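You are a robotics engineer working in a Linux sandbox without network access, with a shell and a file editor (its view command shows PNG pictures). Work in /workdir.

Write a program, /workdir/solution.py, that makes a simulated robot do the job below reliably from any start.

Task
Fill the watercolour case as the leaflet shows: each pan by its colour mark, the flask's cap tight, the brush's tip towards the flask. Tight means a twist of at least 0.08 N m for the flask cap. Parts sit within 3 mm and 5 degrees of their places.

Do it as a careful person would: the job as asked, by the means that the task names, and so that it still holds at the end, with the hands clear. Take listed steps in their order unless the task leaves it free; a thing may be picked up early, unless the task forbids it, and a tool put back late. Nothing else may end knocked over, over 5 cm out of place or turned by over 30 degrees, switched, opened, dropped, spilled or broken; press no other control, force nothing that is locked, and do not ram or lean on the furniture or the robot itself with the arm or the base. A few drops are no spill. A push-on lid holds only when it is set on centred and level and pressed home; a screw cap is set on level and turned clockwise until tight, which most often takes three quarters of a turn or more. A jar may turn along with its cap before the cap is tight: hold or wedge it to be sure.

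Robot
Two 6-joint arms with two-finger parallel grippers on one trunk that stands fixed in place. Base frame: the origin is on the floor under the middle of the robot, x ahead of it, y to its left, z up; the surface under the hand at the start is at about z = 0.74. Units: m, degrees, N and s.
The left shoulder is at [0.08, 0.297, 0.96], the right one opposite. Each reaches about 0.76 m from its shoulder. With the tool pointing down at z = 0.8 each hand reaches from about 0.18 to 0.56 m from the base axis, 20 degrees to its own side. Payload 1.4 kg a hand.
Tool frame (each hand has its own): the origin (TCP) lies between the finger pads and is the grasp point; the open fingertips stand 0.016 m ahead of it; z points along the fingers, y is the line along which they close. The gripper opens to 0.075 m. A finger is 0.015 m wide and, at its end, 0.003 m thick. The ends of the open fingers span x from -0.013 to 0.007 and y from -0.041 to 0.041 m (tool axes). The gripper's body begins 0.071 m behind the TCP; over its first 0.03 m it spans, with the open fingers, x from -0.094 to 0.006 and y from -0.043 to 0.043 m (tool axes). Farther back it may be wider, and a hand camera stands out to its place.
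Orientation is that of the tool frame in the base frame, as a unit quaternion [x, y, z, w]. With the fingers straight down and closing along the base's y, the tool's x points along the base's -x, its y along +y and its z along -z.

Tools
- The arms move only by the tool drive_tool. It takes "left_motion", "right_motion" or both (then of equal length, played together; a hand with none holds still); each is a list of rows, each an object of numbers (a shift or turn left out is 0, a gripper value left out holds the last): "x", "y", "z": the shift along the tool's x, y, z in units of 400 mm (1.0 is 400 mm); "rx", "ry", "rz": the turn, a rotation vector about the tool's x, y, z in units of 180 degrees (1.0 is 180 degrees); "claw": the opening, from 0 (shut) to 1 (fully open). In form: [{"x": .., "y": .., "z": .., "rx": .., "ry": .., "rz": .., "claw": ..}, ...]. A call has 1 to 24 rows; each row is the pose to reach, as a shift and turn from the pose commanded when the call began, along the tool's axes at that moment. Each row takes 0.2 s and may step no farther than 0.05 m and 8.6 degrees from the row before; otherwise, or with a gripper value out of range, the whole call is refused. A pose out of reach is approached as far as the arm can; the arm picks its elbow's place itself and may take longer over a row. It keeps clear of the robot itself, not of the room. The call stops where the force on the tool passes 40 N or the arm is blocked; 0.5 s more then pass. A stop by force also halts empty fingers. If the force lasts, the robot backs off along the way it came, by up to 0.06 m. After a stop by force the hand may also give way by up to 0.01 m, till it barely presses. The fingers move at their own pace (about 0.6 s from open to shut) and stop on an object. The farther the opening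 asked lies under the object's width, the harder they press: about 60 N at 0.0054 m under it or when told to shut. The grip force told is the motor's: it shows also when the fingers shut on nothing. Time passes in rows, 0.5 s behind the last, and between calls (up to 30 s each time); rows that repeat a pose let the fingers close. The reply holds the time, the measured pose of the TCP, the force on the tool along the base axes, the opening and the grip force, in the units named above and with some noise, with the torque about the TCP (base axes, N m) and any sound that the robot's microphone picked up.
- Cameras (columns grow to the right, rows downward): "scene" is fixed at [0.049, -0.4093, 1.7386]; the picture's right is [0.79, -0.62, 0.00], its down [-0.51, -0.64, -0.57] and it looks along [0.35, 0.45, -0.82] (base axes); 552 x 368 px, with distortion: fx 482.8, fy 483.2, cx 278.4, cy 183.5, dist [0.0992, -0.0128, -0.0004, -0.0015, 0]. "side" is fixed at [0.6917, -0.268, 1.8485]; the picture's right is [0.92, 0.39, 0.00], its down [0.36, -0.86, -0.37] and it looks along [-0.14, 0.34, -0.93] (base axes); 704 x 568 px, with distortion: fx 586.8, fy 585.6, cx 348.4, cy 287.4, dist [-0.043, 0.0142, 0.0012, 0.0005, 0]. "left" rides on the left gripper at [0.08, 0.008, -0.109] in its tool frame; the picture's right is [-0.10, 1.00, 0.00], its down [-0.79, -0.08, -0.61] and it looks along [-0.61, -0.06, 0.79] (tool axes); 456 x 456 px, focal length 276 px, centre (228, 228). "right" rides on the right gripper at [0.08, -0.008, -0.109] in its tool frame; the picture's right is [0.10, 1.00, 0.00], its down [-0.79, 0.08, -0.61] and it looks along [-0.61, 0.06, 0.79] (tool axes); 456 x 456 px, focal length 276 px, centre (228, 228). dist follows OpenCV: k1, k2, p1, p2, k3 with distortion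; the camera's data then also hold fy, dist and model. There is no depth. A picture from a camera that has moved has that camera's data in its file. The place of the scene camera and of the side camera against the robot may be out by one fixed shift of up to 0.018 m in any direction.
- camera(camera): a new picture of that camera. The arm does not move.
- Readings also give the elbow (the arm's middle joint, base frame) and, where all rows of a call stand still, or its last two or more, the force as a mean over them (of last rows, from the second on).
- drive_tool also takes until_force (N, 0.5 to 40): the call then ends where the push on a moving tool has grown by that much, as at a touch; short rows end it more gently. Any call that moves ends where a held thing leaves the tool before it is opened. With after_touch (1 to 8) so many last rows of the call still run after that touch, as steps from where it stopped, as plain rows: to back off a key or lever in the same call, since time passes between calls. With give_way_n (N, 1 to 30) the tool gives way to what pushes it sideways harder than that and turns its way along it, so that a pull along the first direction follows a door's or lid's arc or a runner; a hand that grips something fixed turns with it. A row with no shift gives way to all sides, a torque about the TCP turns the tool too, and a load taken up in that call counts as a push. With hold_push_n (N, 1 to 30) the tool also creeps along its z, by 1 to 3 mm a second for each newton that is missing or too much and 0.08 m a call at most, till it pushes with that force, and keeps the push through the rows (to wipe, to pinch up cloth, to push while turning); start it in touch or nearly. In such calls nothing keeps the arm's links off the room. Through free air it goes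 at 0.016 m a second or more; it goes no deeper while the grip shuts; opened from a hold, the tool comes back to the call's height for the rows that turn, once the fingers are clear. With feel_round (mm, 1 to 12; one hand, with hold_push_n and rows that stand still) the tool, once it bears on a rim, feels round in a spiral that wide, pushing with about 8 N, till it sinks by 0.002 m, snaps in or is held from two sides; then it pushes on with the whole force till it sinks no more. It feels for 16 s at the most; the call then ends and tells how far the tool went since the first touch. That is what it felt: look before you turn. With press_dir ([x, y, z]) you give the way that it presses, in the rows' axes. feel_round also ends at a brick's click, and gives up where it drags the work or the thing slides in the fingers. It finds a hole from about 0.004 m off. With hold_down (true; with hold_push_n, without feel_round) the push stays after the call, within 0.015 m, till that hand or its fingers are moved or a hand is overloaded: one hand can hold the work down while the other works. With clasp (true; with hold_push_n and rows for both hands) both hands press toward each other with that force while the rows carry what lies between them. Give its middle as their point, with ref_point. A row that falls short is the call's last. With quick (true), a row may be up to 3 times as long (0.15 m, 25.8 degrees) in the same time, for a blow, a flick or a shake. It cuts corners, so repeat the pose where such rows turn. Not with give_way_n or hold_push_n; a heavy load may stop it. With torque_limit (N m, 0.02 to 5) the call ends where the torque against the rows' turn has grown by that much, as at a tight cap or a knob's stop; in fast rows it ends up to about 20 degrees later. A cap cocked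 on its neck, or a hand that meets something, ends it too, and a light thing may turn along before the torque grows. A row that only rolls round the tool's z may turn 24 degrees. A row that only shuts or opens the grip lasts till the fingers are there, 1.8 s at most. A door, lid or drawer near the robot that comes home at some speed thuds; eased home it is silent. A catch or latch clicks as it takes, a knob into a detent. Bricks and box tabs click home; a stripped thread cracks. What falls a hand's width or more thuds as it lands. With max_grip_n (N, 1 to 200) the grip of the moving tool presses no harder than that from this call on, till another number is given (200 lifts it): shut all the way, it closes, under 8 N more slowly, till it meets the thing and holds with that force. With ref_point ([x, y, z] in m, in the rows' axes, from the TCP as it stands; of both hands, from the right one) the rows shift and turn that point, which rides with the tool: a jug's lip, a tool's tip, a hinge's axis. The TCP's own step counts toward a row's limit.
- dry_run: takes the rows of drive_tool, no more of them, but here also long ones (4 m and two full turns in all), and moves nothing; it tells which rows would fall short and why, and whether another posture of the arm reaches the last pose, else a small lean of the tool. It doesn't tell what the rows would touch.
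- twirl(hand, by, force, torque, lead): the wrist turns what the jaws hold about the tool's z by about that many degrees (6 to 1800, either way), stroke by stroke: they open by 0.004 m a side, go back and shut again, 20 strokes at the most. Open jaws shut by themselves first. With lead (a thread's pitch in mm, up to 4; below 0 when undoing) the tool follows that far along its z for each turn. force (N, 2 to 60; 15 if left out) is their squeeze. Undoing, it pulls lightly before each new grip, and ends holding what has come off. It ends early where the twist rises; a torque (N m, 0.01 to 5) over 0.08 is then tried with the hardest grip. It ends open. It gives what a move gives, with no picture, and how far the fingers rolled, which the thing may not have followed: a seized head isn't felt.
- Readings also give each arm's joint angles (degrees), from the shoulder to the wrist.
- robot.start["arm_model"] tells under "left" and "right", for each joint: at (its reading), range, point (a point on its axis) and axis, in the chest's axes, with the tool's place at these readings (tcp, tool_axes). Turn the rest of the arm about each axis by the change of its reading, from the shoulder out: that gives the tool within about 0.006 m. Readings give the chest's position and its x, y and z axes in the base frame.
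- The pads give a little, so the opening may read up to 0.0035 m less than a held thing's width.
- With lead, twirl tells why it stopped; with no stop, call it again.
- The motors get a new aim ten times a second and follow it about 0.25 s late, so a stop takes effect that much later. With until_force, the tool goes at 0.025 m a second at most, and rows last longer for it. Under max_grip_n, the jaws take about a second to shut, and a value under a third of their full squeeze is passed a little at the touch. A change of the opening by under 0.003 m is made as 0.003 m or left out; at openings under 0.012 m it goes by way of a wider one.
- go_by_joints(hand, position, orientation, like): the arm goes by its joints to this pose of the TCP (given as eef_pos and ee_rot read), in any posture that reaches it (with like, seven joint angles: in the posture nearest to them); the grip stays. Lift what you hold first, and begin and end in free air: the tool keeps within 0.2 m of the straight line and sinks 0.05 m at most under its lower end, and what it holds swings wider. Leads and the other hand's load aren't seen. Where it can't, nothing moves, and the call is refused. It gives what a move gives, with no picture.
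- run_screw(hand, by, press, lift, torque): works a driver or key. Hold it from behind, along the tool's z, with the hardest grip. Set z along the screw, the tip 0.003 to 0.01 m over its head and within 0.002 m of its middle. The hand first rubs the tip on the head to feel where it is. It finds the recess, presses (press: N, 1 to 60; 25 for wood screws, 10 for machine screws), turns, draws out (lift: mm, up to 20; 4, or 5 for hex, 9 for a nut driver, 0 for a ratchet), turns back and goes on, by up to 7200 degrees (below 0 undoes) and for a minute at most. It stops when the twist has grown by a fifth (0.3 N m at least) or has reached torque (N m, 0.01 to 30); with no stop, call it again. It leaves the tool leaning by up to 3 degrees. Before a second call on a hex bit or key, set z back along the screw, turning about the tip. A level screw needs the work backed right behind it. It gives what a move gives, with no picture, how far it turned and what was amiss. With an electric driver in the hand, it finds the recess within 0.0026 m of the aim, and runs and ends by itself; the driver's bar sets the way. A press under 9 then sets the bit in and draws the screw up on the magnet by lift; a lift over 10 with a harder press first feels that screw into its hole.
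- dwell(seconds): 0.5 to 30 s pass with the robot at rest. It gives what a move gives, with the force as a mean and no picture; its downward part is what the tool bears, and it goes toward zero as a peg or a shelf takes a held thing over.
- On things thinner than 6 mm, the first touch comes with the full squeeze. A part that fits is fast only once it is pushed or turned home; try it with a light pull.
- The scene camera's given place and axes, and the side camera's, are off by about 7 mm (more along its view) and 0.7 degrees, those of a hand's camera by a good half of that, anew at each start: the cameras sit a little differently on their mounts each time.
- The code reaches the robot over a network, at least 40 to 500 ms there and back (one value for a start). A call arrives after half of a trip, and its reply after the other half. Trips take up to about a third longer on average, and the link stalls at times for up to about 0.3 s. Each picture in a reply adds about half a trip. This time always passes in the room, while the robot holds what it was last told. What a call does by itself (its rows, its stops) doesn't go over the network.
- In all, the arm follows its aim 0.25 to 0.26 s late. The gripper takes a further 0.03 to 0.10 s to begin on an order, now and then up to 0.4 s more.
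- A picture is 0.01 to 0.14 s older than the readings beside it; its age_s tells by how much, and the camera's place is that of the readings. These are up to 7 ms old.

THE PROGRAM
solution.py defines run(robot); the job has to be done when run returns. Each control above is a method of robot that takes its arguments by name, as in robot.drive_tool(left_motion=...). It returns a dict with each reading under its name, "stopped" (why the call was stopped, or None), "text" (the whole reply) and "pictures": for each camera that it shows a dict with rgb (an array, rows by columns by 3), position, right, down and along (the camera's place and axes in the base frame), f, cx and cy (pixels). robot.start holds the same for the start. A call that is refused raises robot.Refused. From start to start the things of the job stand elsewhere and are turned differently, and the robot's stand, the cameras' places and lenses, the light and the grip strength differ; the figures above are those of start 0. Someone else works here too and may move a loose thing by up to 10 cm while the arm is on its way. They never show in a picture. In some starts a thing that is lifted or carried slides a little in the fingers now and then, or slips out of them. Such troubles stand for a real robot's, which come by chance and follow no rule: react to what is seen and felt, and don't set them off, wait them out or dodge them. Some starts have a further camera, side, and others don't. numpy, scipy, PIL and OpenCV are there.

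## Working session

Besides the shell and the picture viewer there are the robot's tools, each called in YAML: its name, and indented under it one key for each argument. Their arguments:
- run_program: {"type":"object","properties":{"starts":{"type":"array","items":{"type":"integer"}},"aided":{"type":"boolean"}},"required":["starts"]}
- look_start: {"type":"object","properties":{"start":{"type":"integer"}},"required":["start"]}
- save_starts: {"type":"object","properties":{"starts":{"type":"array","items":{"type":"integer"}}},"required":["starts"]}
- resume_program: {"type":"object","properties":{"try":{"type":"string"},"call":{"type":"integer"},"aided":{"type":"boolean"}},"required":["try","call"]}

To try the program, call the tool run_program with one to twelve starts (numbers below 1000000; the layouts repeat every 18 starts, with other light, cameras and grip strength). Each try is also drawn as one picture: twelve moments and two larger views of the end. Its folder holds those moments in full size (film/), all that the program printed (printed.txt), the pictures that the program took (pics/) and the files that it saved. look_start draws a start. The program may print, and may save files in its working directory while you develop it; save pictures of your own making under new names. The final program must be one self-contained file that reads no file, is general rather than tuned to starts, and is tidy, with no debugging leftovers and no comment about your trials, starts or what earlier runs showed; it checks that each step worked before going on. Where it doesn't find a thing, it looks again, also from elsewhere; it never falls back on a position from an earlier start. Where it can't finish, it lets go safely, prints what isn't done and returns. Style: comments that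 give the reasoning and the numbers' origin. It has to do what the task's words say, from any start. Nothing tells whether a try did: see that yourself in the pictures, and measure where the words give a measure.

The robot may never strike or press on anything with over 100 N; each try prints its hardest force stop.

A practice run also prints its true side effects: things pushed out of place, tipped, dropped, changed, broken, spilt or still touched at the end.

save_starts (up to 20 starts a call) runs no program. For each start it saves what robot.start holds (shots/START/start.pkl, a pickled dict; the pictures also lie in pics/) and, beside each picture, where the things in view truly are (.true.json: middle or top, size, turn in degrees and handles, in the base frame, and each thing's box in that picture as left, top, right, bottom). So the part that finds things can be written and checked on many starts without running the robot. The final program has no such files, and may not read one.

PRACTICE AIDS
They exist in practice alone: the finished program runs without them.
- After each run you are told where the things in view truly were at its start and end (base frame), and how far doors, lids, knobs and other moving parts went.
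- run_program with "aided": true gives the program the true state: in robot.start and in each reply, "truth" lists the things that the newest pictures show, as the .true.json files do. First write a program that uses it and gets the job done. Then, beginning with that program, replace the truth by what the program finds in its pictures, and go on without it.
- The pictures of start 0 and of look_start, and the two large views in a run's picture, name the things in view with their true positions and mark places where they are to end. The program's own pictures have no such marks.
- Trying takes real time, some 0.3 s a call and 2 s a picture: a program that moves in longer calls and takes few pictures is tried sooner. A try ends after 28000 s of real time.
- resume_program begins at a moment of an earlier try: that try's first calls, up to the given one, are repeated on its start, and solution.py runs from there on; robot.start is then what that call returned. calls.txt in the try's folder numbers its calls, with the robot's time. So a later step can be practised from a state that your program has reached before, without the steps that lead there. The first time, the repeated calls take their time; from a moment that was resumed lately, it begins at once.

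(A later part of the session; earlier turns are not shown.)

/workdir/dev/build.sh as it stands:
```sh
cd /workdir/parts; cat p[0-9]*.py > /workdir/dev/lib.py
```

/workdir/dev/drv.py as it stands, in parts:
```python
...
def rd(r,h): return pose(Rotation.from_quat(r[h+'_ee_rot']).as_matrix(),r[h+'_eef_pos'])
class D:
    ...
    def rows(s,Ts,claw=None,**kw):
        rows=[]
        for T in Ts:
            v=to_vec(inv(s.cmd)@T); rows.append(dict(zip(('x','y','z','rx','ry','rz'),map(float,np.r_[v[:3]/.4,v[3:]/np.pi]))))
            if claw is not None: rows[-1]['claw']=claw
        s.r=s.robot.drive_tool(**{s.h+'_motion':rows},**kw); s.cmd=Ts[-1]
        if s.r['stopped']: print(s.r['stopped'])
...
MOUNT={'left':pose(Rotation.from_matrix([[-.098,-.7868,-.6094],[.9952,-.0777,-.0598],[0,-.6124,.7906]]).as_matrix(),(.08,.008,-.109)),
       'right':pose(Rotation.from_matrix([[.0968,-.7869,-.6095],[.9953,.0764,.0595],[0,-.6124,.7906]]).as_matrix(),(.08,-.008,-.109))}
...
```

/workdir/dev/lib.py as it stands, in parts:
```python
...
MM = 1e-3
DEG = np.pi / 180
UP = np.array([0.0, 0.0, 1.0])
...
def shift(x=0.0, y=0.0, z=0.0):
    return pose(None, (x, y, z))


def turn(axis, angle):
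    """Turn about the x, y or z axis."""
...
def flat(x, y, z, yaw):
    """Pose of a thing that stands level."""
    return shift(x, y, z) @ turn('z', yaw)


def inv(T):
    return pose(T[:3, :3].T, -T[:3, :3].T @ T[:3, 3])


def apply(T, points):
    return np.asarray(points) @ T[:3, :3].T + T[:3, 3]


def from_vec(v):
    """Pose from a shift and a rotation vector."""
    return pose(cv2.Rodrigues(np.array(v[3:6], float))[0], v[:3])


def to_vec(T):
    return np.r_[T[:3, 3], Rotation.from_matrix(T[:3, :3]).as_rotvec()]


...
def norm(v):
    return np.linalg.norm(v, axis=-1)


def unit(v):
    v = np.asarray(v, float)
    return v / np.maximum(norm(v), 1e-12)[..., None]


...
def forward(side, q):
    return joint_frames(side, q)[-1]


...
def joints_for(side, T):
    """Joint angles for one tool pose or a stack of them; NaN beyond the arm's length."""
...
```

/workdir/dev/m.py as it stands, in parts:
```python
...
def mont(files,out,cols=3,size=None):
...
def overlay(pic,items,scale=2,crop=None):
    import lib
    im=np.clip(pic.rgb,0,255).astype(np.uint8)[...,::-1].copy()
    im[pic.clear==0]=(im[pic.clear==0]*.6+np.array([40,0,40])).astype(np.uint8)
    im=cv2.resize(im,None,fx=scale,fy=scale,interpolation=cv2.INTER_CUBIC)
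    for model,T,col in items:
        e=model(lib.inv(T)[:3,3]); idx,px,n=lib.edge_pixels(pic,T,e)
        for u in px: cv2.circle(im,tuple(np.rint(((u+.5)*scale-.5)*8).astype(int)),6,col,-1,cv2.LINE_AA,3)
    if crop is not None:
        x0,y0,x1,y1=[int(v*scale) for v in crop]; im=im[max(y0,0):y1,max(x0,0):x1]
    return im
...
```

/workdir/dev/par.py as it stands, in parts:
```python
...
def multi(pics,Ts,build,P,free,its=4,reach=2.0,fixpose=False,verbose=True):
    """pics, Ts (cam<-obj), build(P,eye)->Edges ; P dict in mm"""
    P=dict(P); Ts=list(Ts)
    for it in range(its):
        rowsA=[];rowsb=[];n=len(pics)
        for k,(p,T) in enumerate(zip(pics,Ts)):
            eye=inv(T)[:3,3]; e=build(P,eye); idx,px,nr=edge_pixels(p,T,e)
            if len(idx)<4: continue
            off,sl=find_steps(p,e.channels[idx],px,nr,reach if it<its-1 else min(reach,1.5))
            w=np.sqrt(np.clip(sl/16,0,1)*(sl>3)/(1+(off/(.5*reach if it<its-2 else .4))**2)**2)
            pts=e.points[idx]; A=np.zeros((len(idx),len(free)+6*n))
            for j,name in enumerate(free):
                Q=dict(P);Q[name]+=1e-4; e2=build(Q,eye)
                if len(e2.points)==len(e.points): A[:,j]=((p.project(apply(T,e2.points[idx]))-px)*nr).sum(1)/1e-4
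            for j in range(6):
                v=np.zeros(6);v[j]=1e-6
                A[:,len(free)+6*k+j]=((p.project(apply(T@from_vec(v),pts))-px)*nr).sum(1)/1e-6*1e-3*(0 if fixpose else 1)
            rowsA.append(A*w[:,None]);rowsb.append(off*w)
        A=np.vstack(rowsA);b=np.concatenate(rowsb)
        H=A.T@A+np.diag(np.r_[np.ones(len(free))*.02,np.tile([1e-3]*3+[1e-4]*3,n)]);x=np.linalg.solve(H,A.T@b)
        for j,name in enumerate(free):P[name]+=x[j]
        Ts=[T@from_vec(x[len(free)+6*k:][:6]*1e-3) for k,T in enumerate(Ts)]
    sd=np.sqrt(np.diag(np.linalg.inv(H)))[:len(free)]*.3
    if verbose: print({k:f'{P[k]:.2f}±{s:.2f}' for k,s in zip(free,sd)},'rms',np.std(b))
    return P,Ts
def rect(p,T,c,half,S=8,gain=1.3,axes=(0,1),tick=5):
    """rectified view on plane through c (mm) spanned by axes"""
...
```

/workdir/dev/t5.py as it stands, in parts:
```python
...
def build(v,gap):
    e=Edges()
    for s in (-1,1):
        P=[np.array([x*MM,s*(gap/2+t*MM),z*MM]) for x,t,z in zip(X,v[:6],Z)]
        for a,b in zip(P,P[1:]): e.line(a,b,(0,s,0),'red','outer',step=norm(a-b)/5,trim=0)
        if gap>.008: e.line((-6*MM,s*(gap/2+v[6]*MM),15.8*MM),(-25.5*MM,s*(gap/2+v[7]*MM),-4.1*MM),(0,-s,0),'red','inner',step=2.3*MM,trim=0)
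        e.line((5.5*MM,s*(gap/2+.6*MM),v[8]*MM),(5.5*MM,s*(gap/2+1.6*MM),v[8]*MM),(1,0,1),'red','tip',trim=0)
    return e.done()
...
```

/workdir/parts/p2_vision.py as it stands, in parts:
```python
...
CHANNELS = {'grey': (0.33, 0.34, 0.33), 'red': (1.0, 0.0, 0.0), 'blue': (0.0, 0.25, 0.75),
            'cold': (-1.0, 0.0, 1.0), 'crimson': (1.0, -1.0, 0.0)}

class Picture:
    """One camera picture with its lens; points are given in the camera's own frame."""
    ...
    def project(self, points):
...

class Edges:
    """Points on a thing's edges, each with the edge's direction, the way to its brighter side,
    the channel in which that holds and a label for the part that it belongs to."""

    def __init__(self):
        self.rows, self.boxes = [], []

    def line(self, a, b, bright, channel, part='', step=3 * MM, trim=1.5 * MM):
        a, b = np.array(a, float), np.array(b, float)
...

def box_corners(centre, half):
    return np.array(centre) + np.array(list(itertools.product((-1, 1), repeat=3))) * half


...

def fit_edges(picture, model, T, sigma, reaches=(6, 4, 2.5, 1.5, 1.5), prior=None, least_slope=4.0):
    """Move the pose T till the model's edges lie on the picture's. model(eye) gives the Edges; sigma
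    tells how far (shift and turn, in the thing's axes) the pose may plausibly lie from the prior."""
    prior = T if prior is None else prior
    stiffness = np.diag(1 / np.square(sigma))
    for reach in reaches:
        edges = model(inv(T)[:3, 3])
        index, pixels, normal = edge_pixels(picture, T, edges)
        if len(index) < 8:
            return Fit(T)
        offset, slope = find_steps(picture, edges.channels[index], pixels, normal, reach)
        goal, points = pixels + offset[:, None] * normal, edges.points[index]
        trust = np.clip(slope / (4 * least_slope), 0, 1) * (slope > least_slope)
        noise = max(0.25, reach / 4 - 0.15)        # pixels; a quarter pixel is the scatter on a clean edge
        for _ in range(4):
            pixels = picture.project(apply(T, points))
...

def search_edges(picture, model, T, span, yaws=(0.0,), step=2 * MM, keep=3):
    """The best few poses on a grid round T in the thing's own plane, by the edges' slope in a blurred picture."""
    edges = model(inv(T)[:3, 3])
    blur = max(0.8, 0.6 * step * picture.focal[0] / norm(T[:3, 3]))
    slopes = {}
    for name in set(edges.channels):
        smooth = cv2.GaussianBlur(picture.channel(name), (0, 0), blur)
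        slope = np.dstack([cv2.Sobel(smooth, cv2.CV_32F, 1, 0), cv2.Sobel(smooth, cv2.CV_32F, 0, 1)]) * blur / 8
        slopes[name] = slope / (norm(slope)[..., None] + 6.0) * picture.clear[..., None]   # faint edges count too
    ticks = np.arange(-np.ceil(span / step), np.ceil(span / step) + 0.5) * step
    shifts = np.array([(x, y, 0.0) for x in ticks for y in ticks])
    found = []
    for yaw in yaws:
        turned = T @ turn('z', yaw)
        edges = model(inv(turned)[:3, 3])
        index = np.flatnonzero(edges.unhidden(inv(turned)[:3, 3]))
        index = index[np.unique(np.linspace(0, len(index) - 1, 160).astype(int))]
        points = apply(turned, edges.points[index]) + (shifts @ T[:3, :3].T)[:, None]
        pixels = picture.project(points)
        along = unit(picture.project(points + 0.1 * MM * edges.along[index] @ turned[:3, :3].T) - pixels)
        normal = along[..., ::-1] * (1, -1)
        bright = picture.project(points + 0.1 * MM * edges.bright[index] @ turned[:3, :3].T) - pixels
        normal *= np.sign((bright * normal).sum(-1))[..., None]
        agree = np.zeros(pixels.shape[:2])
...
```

```bash
cd /workdir/dev; cat > t6.py <<'E'
from drv import *
for f,h in (('012_start8','right'),('007_start1','left')):
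  L=pickle.load(open(f'../runs/{f}/log.pkl','rb'))
  L=[e for e in L if e['cam']==h][:20]
  for a,b in zip(L[:13],L[1:14]):
    qa,qb=joints_for(h,a['cmd']),joints_for(h,b['cmd']); qr=joints_for(h,rd(b['r'],h))
    print(' '.join(f'{d:5.0f}:{e:5.2f}' for d,e in zip((qb-qa)/DEG,(qr-qb)/DEG)),' elbow',round(qb[2]/DEG),((rd(b['r'],h)-b['cmd'])[:3,3]*1e3).round(1))
E
python t6.py
```

```text
    4:-0.11   -15: 0.96    24:-0.62   -13: 0.46    -9: 0.30   -64: 0.22  elbow 75 [ 0.   0.1 -3.8]
   -8: 0.42     1: 0.07    -1:-0.34     0: 0.10    18:-0.23   127:-0.38  elbow 74 [0.2 2.7 1.1]
  -16: 0.24    20:-0.60   -10:-0.35    -6: 0.21    -9: 0.45  -135: 0.49  elbow 64 [1.9 3.2 6.5]
    9:-0.16   -11: 0.69    19:-0.02   -24: 0.05   -13: 0.46    32:-0.39  elbow 83 [-1.7 -0.  -5.4]
   -0: 0.23   -11: 1.08    22:-0.49   -26: 0.04    13:-0.47    39:-0.44  elbow 104 [ 0.1  0.8 -5.8]
   -1: 0.11    10:-0.60   -20: 0.33    25:-0.26    13:-0.18    39:-0.30  elbow 84 [0.4 0.6 3.2]
    9:-0.03    10:-0.39   -17:-0.14    23: 0.38   -13: 0.21    33:-0.31  elbow 67 [-0.2  0.4  3.5]
   -2: 0.05   -14: 0.89    25:-0.82   -11: 0.83    -0: 0.04  -141: 0.11  elbow 92 [-0.9  0.2 -2.5]
   11:-0.37    -9: 0.68    14:-0.72   -21: 0.86   -13: 0.51    31:-0.04  elbow 106 [-0.2 -1.3 -1.9]
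   -1: 0.11    20:-0.45   -33: 0.25    29:-0.03    13:-0.52    39:-0.51  elbow 73 [ 0.  -0.4  2.2]
    0:-0.10   -29: 0.84    51:-0.92   -52: 0.74    -0: 0.13    -0: 0.04  elbow 124 [ 1.3  0.2 -2. ]
   -1: 0.04     9:-0.57   -17: 0.39    23:-0.09    13:-0.43    39:-0.27  elbow 107 [-0.4 -1.1  2. ]
   11:-0.21     8:-0.76   -13: 0.69    20:-0.52   -13: 0.42    31:-0.32  elbow 94 [-0.4 -0.4  1.9]Traceback (most recent call last):
  File "/workdir/dev/t6.py", line 4, in <module>
    L=[e for e in L if e['cam']==h][:20]
                       ~^^^^^^^
KeyError: 'cam'
```

```bash
cd /workdir; python - <<'E'
import re
s=open('parts/p2_vision.py').read()
a=s.index('class Edges:'); b=s.index('def box_corners')
s=s[:a]+'''SIDES = np.array([(1.0, 0, 0), (0, 1.0, 0), (-1.0, 0, 0), (0, -1.0, 0)])


def faces(out, least=0.15):
    """An upright face with this normal shows if the eye is that far in front of it for its height."""
    return out - least * UP


class Edges:
    """Points on a thing's edges, each with the edge's direction, the way to its brighter side, the
    channel in which that holds, the part it belongs to and the sides from which it can be seen."""

    def __init__(self):
        self.rows, self.boxes = [], []

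    def point(self, at, along, bright, channel, part, when=()):
        self.rows.append((at, along, np.array(bright, float), channel, part, (*when, UP, UP)[:2]))

    def line(self, a, b, bright, channel, part, when=(), step=3 * MM, trim=1.5 * MM):
        a, b = np.array(a, float), np.array(b, float)
        along, length = unit(b - a), norm(b - a) - 2 * trim
        count = max(2, int(round(length / step)))
        for s in (np.arange(count) + 0.5) / count:
            self.point(a + along * (trim + s * length), along, bright, channel, part, when)
        return self

    def side(self, centre, half, out, *look, **spacing):
        """That side of a level rectangle which lies towards out."""
        middle, reach = centre + out * (*half, 0), np.cross(UP, out) * (*half, 0)
        return self.line(middle - reach, middle + reach, *look, **spacing)

    def rectangle(self, centre, half, inside_bright, channel, part, **spacing):
        for out in SIDES:
            self.side(centre, half, out, -out if inside_bright else out, channel, part, **spacing)
        return self

    def circle(self, centre, radius, inside_bright, channel, part, count=32, when=lambda out: ()):
        for angle in np.arange(count) * 2 * np.pi / count:
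            out = np.array([np.cos(angle), np.sin(angle), 0.0])
            self.point(centre + radius * out, np.cross(UP, out), -out if inside_bright else out, channel, part,
                       when(out))
        return self

    def box(self, centre, half):
        """A solid part that can hide edges."""
        self.boxes.append((np.array(centre, float), np.array(half, float)))
        return self

    def done(self):
        self.points, self.along, self.bright, self.channels, self.parts, self.when = map(np.array, zip(*self.rows))
        return self

    def unhidden(self, eye):
        """Which points can be seen from eye (in the thing's frame) past the thing's own solid parts."""
        ray = unit(eye - self.points) + 1e-9
        seen = ((self.when * ray[:, None]).sum(-1) > 0).all(1)
        for centre, half in self.boxes:
            a, b = (centre - half - self.points) / ray, (centre + half - self.points) / ray
            enter, leave = np.minimum(a, b).max(1), np.maximum(a, b).min(1)
            seen &= ~((leave > enter) & (leave > 2 * MM))
        return seen


'''+s[b:]
s=s.replace("def fit_edges(picture, model, T,","def fit_edges(picture, edges, T,").replace("model(eye) gives the Edges; sigma\n    tells how far (shift and turn, in the thing's axes) the pose may plausibly lie from the prior.","sigma tells how far\n    (shift and turn, in the thing's axes) the pose may plausibly lie from the prior.")
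s=s.replace("        edges = model(inv(T)[:3, 3])\n        index","        index").replace("def search_edges(picture, model, T,","def search_edges(picture, edges, T,").replace("    edges = model(inv(T)[:3, 3])\n","").replace("        edges = model(inv(turned)[:3, 3])\n","")
s=s.replace("'cold': (-1.0, 0.0, 1.0),","'cold': (-1.0, 0.0, 1.0), 'warm': (1.0, 0.0, -1.0),")
open('parts/p2_vision.py','w').write(s)
s=open('dev/m.py').read().replace("e=model(lib.inv(T)[:3,3]);","e=model;"); open('dev/m.py','w').write(s)
s=open('dev/par.py').read().replace("build(P,eye)->","build(P)->").replace("e=build(P,eye)","e=build(P)").replace("build(Q,eye)","build(Q)"); open('dev/par.py','w').write(s)
E
cat > parts/p3_models.py <<'E'


# ---------------------------------------------------------------- the kit, measured in close pictures
# Each thing's frame has its origin under its middle, on the surface that it stands on.

TABLE = 0.74

CASE_HALF, CASE_INNER, FLOOR, RIM = (125 * MM, 85 * MM), (117.9 * MM, 77.9 * MM), 12.4 * MM, 20 * MM
SOCKET, SOCKET_HALF, SOCKET_INNER, SOCKET_TOP = (88 * MM, 30 * MM), (21.5 * MM,) * 2, (16.5 * MM,) * 2, 23.9 * MM

INSERT_HALF, PLATE = (80 * MM, 54 * MM), 6 * MM
POCKETS = [(x * MM, y * MM) for y in (25, -25) for x in (-54, -18, 18, 54)]      # in the leaflet's order
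POCKET_HALF = (11 * MM, 16.5 * MM)
MARK_Y, MARK_HALF = 48 * MM, (10.5 * MM, 4 * MM)
HOLES, HOLE_RADIUS = [(-36 * MM, -1 * MM), (70 * MM, 3 * MM)], 3.1 * MM
TAB_HALF, TAB_TOP = (4 * MM, 12 * MM), 22 * MM


def add_walls(edges, centre, outer, inner, top, part, step):
    """The insides of four walls on the case's floor; upright faces are darker than level ones."""
    for out in SIDES:
        edges.side((*centre, top), inner, out, UP, 'red', part, [faces(-out)], step=step)
        edges.side((*centre, FLOOR), inner, out, -out, 'red', part, [faces(-out)], step=step, trim=3 * MM)
        half = np.where(out[:2], np.subtract(outer, inner) / 2, outer)
        edges.box((*(centre + out[:2] * np.add(outer, inner) / 2), (top + FLOOR) / 2), (*half, (top - FLOOR) / 2))


def case_edges():
    edges = Edges().rectangle((0, 0, RIM), CASE_HALF, True, 'red', 'rim', step=6 * MM, trim=7 * MM)
    add_walls(edges, (0, 0), CASE_HALF, CASE_INNER, RIM, 'walls', 8 * MM)
    add_walls(edges, SOCKET, SOCKET_HALF, SOCKET_INNER, SOCKET_TOP, 'socket', 3 * MM)
    for out in SIDES:
        edges.side((*SOCKET, SOCKET_TOP), SOCKET_HALF, out, UP, 'red', 'socket', [faces(out)], trim=3 * MM)
        edges.side((*SOCKET, FLOOR), SOCKET_HALF, out, out, 'red', 'socket', [faces(out)], trim=3 * MM)
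    return edges.done()


def insert_edges():
    edges = Edges().rectangle((0, 0, PLATE), INSERT_HALF, True, 'blue', 'outline', trim=6 * MM, step=4 * MM)
    for x, y in POCKETS:
        edges.rectangle((x, y, PLATE), POCKET_HALF, False, 'blue', 'pockets', step=4 * MM)
        edges.rectangle((x, np.sign(y) * MARK_Y, PLATE + 0.3 * MM), MARK_HALF, False, 'white', 'marks', step=4 * MM)
    for x, y in HOLES:
        edges.circle((x, y, PLATE), HOLE_RADIUS, False, 'blue', 'holes', 12)
    return edges.box((0, 0, (TAB_TOP + PLATE) / 2), (TAB_HALF[0] + MM, TAB_HALF[1] + MM, (TAB_TOP - PLATE) / 2 + MM)).done()


CASE_EDGES, INSERT_EDGES = case_edges(), insert_edges()
E
sh dev/build.sh; cd dev; cat > t7.py <<'E'
from par import *
from drv import MOUNT,rd
L=pickle.load(open('../runs/012_start8/log.pkl','rb'))
h='right'
def pic(k):
    p=Picture(L[k]['pic']); 
    for poly in ([(150,182),(160,182),(150,456),(0,456),(0,300)],[(285,195),(305,195),(456,340),(456,456),(285,456)],[(0,320),(456,320),(456,456),(0,456)]):
        cv2.fillConvexPoly(p.clear,np.array(poly),0)
    return p
pics=[pic(k) for k in range(len(L))]
Mg=inv(rd(L[0]['r'],h))@pics[0].given
C=flat(.471,-.151,.74,-86*DEG); obs=[]
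for k in list(range(14))+[19,20,21,22]:
    p=pics[k]
    fs=[fit_edges(p,CASE_EDGES,T,np.r_[[.01]*3,[.05]*3],(6,4,2.5,1.5,1.5)) for T in search_edges(p,CASE_EDGES,inv(p.given)@C,.015,np.arange(-4,5,2)*DEG,.003)]
    f=max(fs,key=lambda f:f.count); print(k,f.count,round(f.share,2),round(f.rms,2),f.parts.get('socket'),to_vec(inv(C)@p.given@f.T)*np.r_[[1e3]*3,[1/DEG]*3])
    obs.append((joints_for(h,p.given@inv(Mg)),f))
def cam(x,q): return shift(z=x[15])@forward(h,q+x[3:9])@Mg@from_vec(x[9:15])
def res(x):
    W=C@flat(x[0],x[1],0,x[2]); out=[]
    for q,f in obs: 
        d=to_vec(inv(f.T)@inv(cam(x,q))@W); cov=np.linalg.inv(f.information+np.eye(6))*4+np.diag(np.r_[[.5e-3]*3,[.15*DEG]*3]**2)
        out.append(np.linalg.solve(np.linalg.cholesky(cov),d))
    return np.r_[np.ravel(out),x/np.r_[[.1]*3,[1.5*DEG]*6,[.004]*3,[.5*DEG]*3,.004]]
s=least_squares(res,np.zeros(16),x_scale=1e-3); x=s.x
print(s.fun[:-16].reshape(-1,6).std(0),'obj',x[:2]*1e3,x[2]/DEG,'off',x[3:9]/DEG,'mount',to_vec(Mg@from_vec(x[9:15])@inv(MOUNT[h]))*np.r_[[1e3]*3,[1/DEG]*3],(Mg@from_vec(x[9:15]))[:3,3]*1e3,x[15]*1e3)
pickle.dump([cam(x,joints_for(h,p.given@inv(Mg))) for p in pics],open('/tmp/cams.pkl','wb'))
E
python t7.py
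```

```text
0 287 1.0 0.13 (np.int64(62), np.int64(62)) [ 0.04 -1.84 -0.62 -0.7   0.13 -1.29]
1 277 1.0 0.16 (np.int64(83), np.int64(83)) [-1.01 -1.3  -0.61 -0.26  0.52 -1.37]
2 269 1.0 0.14 (np.int64(38), np.int64(38)) [ 1.01  1.47 -1.04 -0.51 -0.03 -1.63]
3 184 0.99 0.15 (np.int64(62), np.int64(62)) [ 0.43  1.67 -0.09 -0.44  0.39 -1.7 ]
4 182 0.92 0.14 (np.int64(76), np.int64(85)) [-0.79  2.41  0.31 -0.22  0.46 -1.35]
5 140 0.73 0.19 (np.int64(17), np.int64(59)) [ 0.62  1.43  0.11  1.09  0.93 -1.08]
6 197 0.97 0.15 (np.int64(78), np.int64(85)) [-0.23  3.23 -0.46 -0.65  0.36 -1.49]
7 235 1.0 0.16 (np.int64(43), np.int64(43)) [-1.45  1.99 -1.17 -0.5  -0.3  -1.28]
8 194 1.0 0.18 (np.int64(82), np.int64(82)) [ 0.58 -0.5  -0.71 -0.48  0.48 -1.56]
9 212 1.0 0.12 (np.int64(12), np.int64(12)) [-0.36  0.59 -1.01 -0.42  0.6  -1.29]
10 197 1.0 0.12 (np.int64(68), np.int64(68)) [ 0.1  -0.84 -0.83 -0.81  0.22 -1.37]
11 164 0.74 0.25 (np.int64(24), np.int64(65)) [-1.83 -2.56 -0.91  0.07  0.27 -2.2 ]
12 109 1.0 0.15 None [ 3.05 -1.85  0.18 -0.72  0.39 -1.57]
13 110 0.98 0.11 None [-1.01 -0.42 -2.06 -0.18  0.59 -1.47]
19 33 1.0 0.12 (np.int64(3), np.int64(3)) [ 1.19  3.88 -3.91  0.96  0.24 -1.6 ]
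20 85 1.0 0.13 (np.int64(47), np.int64(47)) [-0.09  3.88  0.43 -0.21  0.27 -1.3 ]
21 147 1.0 0.13 (np.int64(85), np.int64(85)) [ 1.26  3.9  -0.05 -0.5   0.34 -1.61]
22 143 0.96 0.16 (np.int64(76), np.int64(82)) [ 1.49  4.99  1.07 -0.4   0.55 -1.4 ]
[1.44 1.92 0.94 1.97 0.88 1.28] obj [ 1.68 -3.87] -0.23429180164857583 off [ 0.02 -1.23  1.69 -0.53 -0.24  1.12] mount [-0.11  1.02  1.84 -0.18 -0.24 -0.22] [  80.32   -7.64 -106.8 ] 1.662899204447161
```

```bash
cd /workdir/dev; cat > t8.py <<'E'
from par import *
L=pickle.load(open('../runs/012_start8/log.pkl','rb')); cams=pickle.load(open('/tmp/cams.pkl','rb'))
pics=[Picture(e['pic']) for e in L]
def flask(P):
    g=lambda k:P[k]*MM; e=Edges(); half=(g('h'),g('h'))
    e.rectangle((0,0,g('sh')),half,True,'blue','top',trim=3*MM)
    for o in SIDES:
        e.side((0,0,g('z0')),(g('h2'),)*2,o,UP,'cold','foot',[faces(o)],trim=3*MM)
        for s in(1,-1):
            a=s*np.cross(UP,o); c=(o+a)*g('c'); e.line(c+4*MM*UP,c+34*MM*UP,-a-o,'cold','corner',[faces(o),-a])
    e.circle(np.array([0,0,48*MM]),g('ri'),False,'blue','mouth',24)
    e.circle(np.array([0,0,48*MM]),g('ro'),True,'blue','neck',24,lambda o:[faces(o)])
    e.box((0,0,43*MM),(9*MM,9*MM,4*MM))
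    return e.done()
def cap(P):
    g=lambda k:P[k]*MM
    e=Edges().circle(np.array([0,0,14*MM]),g('r'),True,'white','top',40,lambda o:[-o])
    e.circle(np.array([0,0,14*MM]),g('r1'),True,'white','top',40,lambda o:[o])
    return e.circle(np.array([0,0,g('z0')]),g('r0'),True,'white','foot',40,lambda o:[faces(o)]).done()
def pan(P):
    g=lambda k:P[k]*MM; half=(g('a'),g('b'))
    e=Edges().rectangle((0,0,15*MM),half,True,'white','rim',trim=2*MM).rectangle((0,0,15*MM),(g('ai'),g('bi')),False,'white','paint',trim=2*MM)
    for o in SIDES:
        e.side((0,0,g('zb')),(10.5*MM,16*MM),o,-UP,'white','band',[faces(o,.3)],trim=2*MM)
        e.side((0,0,g('z0')),(10.5*MM,16*MM),o,UP,'white','foot',[faces(o,.3)],trim=2*MM)
    return e.done()
ims=[]
def go(build,P,free,W,ks,crop=30):
    Ts=[];ps=[]
    for k in ks:
        p=pics[k]; e=build(P)
        f=max([fit_edges(p,e,T,np.r_[.005,.005,.001,.005,.005,.1]) for T in search_edges(p,e,inv(cams[k])@W,.006,np.arange(-4,5,4)*DEG,.001)],key=lambda f:f.count)
        Ts.append(f.T); ps.append(p); print(k,f.count,round(f.share,2),to_vec(inv(W)@cams[k]@f.T)*np.r_[[1e3]*3,[1/DEG]*3])
    P2,_=multi(ps,Ts,build,P,free,5,2,fixpose=True)
    for p,T in list(zip(ps,Ts))[:4]:
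        u=p.project(apply(T,(0,0,.02 if build is flask else .01))); ims.append(m.overlay(p,[(build(P2),T,(0,255,0))],200/crop/1.4,(u[0]-crop*1.4,u[1]-crop*1.4,u[0]+crop*1.4,u[1]+crop*1.4)))
    return P2
o=shift(.0017,-.0039)
go(flask,dict(h=15.8,h2=16,sh=38,z0=.5,c=15.7,ri=7,ro=10),['h','sh','z0','c','ri','ro'],o@flat(.517,-.325,.74,-145*DEG),[19,20,21,22,23],42)
go(cap,dict(r=13.7,r1=13.3,r0=14.3,z0=0.5),['r','r1','z0'],o@flat(.44,-.477,.74,0),[27,28])
go(pan,dict(a=10.5,b=16,ai=9.2,bi=14.7,zb=8,z0=0),['a','b','ai','bi','zb','z0'],o@flat(.462,-.419,.74,-94*DEG),[27,28],36)
m.mont(ims,'/tmp/v.png',4)
E
python t8.py
```

```text
19 86 0.91 [ 3.87 -4.4   1.84  0.56  0.07 -0.18]
20 71 0.72 [ 3.43 -5.78  1.26  0.28  0.14  0.26]
21 98 0.93 [ 3.77 -3.22  1.67  0.52  0.57 -0.05]
22 67 0.7 [ 3.7  -3.73  0.12  0.18  0.37 -1.94]
23 76 0.84 [ 4.79 -4.26  1.29 -0.01  0.26  0.4 ]
{'h': '15.82±0.02', 'sh': '38.02±0.04', 'z0': '1.33±0.18', 'c': '15.54±0.03', 'ri': '7.19±0.02', 'ro': '10.36±0.04'} rms 0.1238556084789893
27 18 0.37 [-5.37  1.64  0.39  0.   -0.   -6.4 ]
28 46 0.81 [-5.8   2.39  0.67 -0.08 -0.16  1.27]
{'r': '13.95±0.04', 'r1': '14.08±0.04', 'z0': '0.09±0.08'} rms 0.1341635105338651
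27 62 1.0 [-1.38 -6.83  1.44 -0.    0.02  0.38]
28 59 0.87 [-1.68 -5.65 -0.87  0.08 -0.08  0.26]
{'a': '10.51±0.03', 'b': '16.06±0.05', 'ai': '9.18±0.03', 'bi': '14.58±0.06', 'zb': '7.97±0.08', 'z0': '1.93±0.11'} rms 0.11597382929206829
```

View /tmp/v.png

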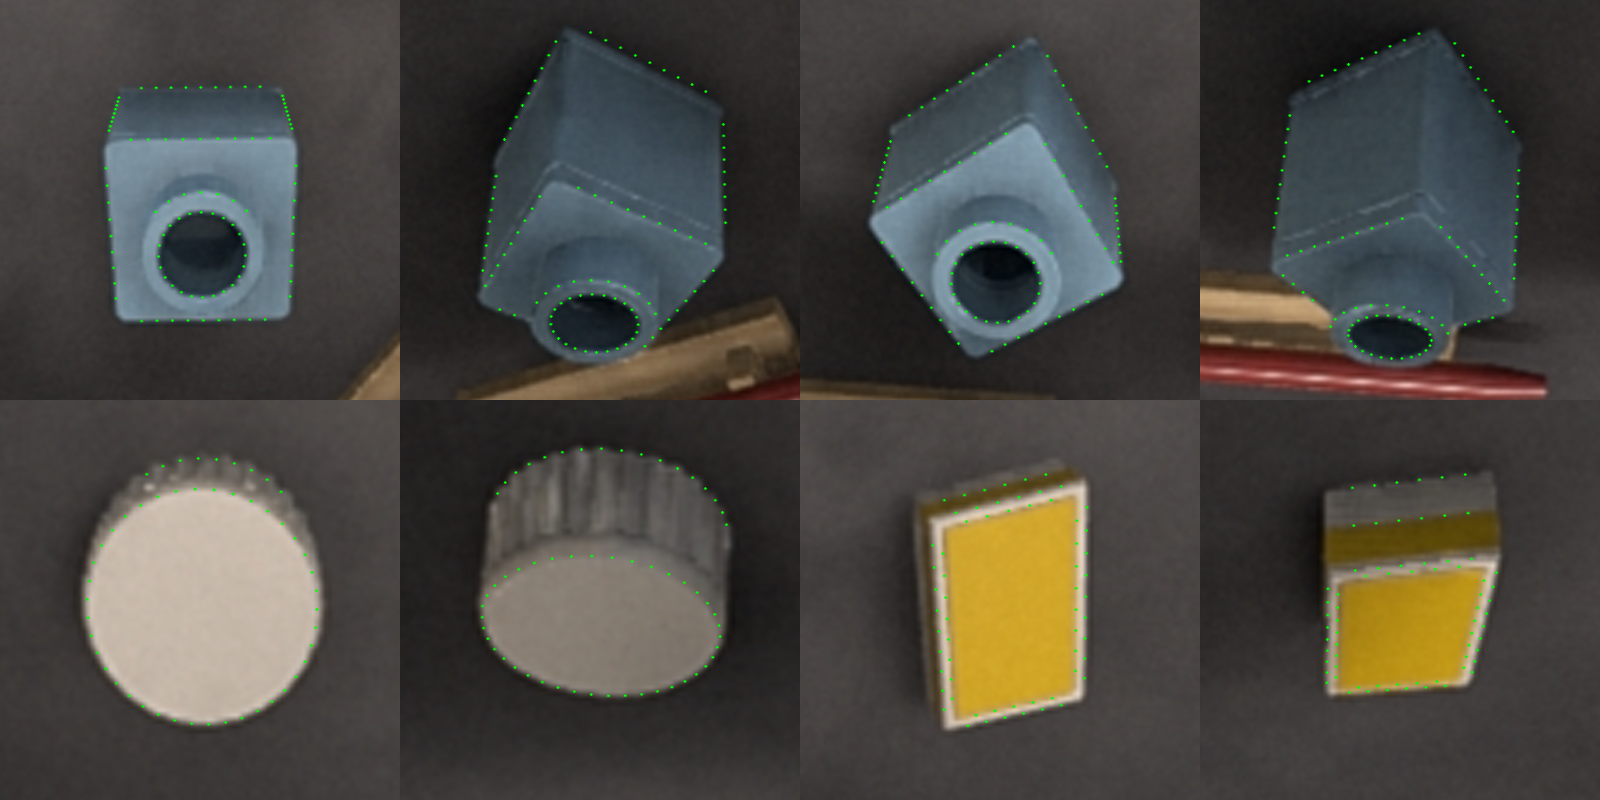

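```bash
cd /workdir/dev; cat > t9.py <<'E'
from par import *
L=pickle.load(open('../runs/012_start8/log.pkl','rb')); cams=pickle.load(open('/tmp/cams.pkl','rb'))
pics=[Picture(e['pic']) for e in L]
W=shift(.0017,-.0039)@flat(.59,-.364,.74,-90*DEG)@shift(0,-.003)
ims=[]
for k in (24,26):
    T=inv(cams[k])@W@shift(z=.017); eye=inv(T)[:3,3]; T=T@turn('x',np.arctan2(-eye[1],eye[2]))
    ims.append(rect(pics[k],T,(0,-8,0),(85,22),8,1.5))
P,Ts=pickle.load(open('/tmp/case2.pkl','rb'))
ims+=[rect(pics[k],Ts[k],(-20,-58,24.3),(85,12),8,1.2) for k in (0,10)]
cv2.imwrite('/tmp/v.png',np.vstack(ims))
E
python t9.py
```

```text
(no output)
```

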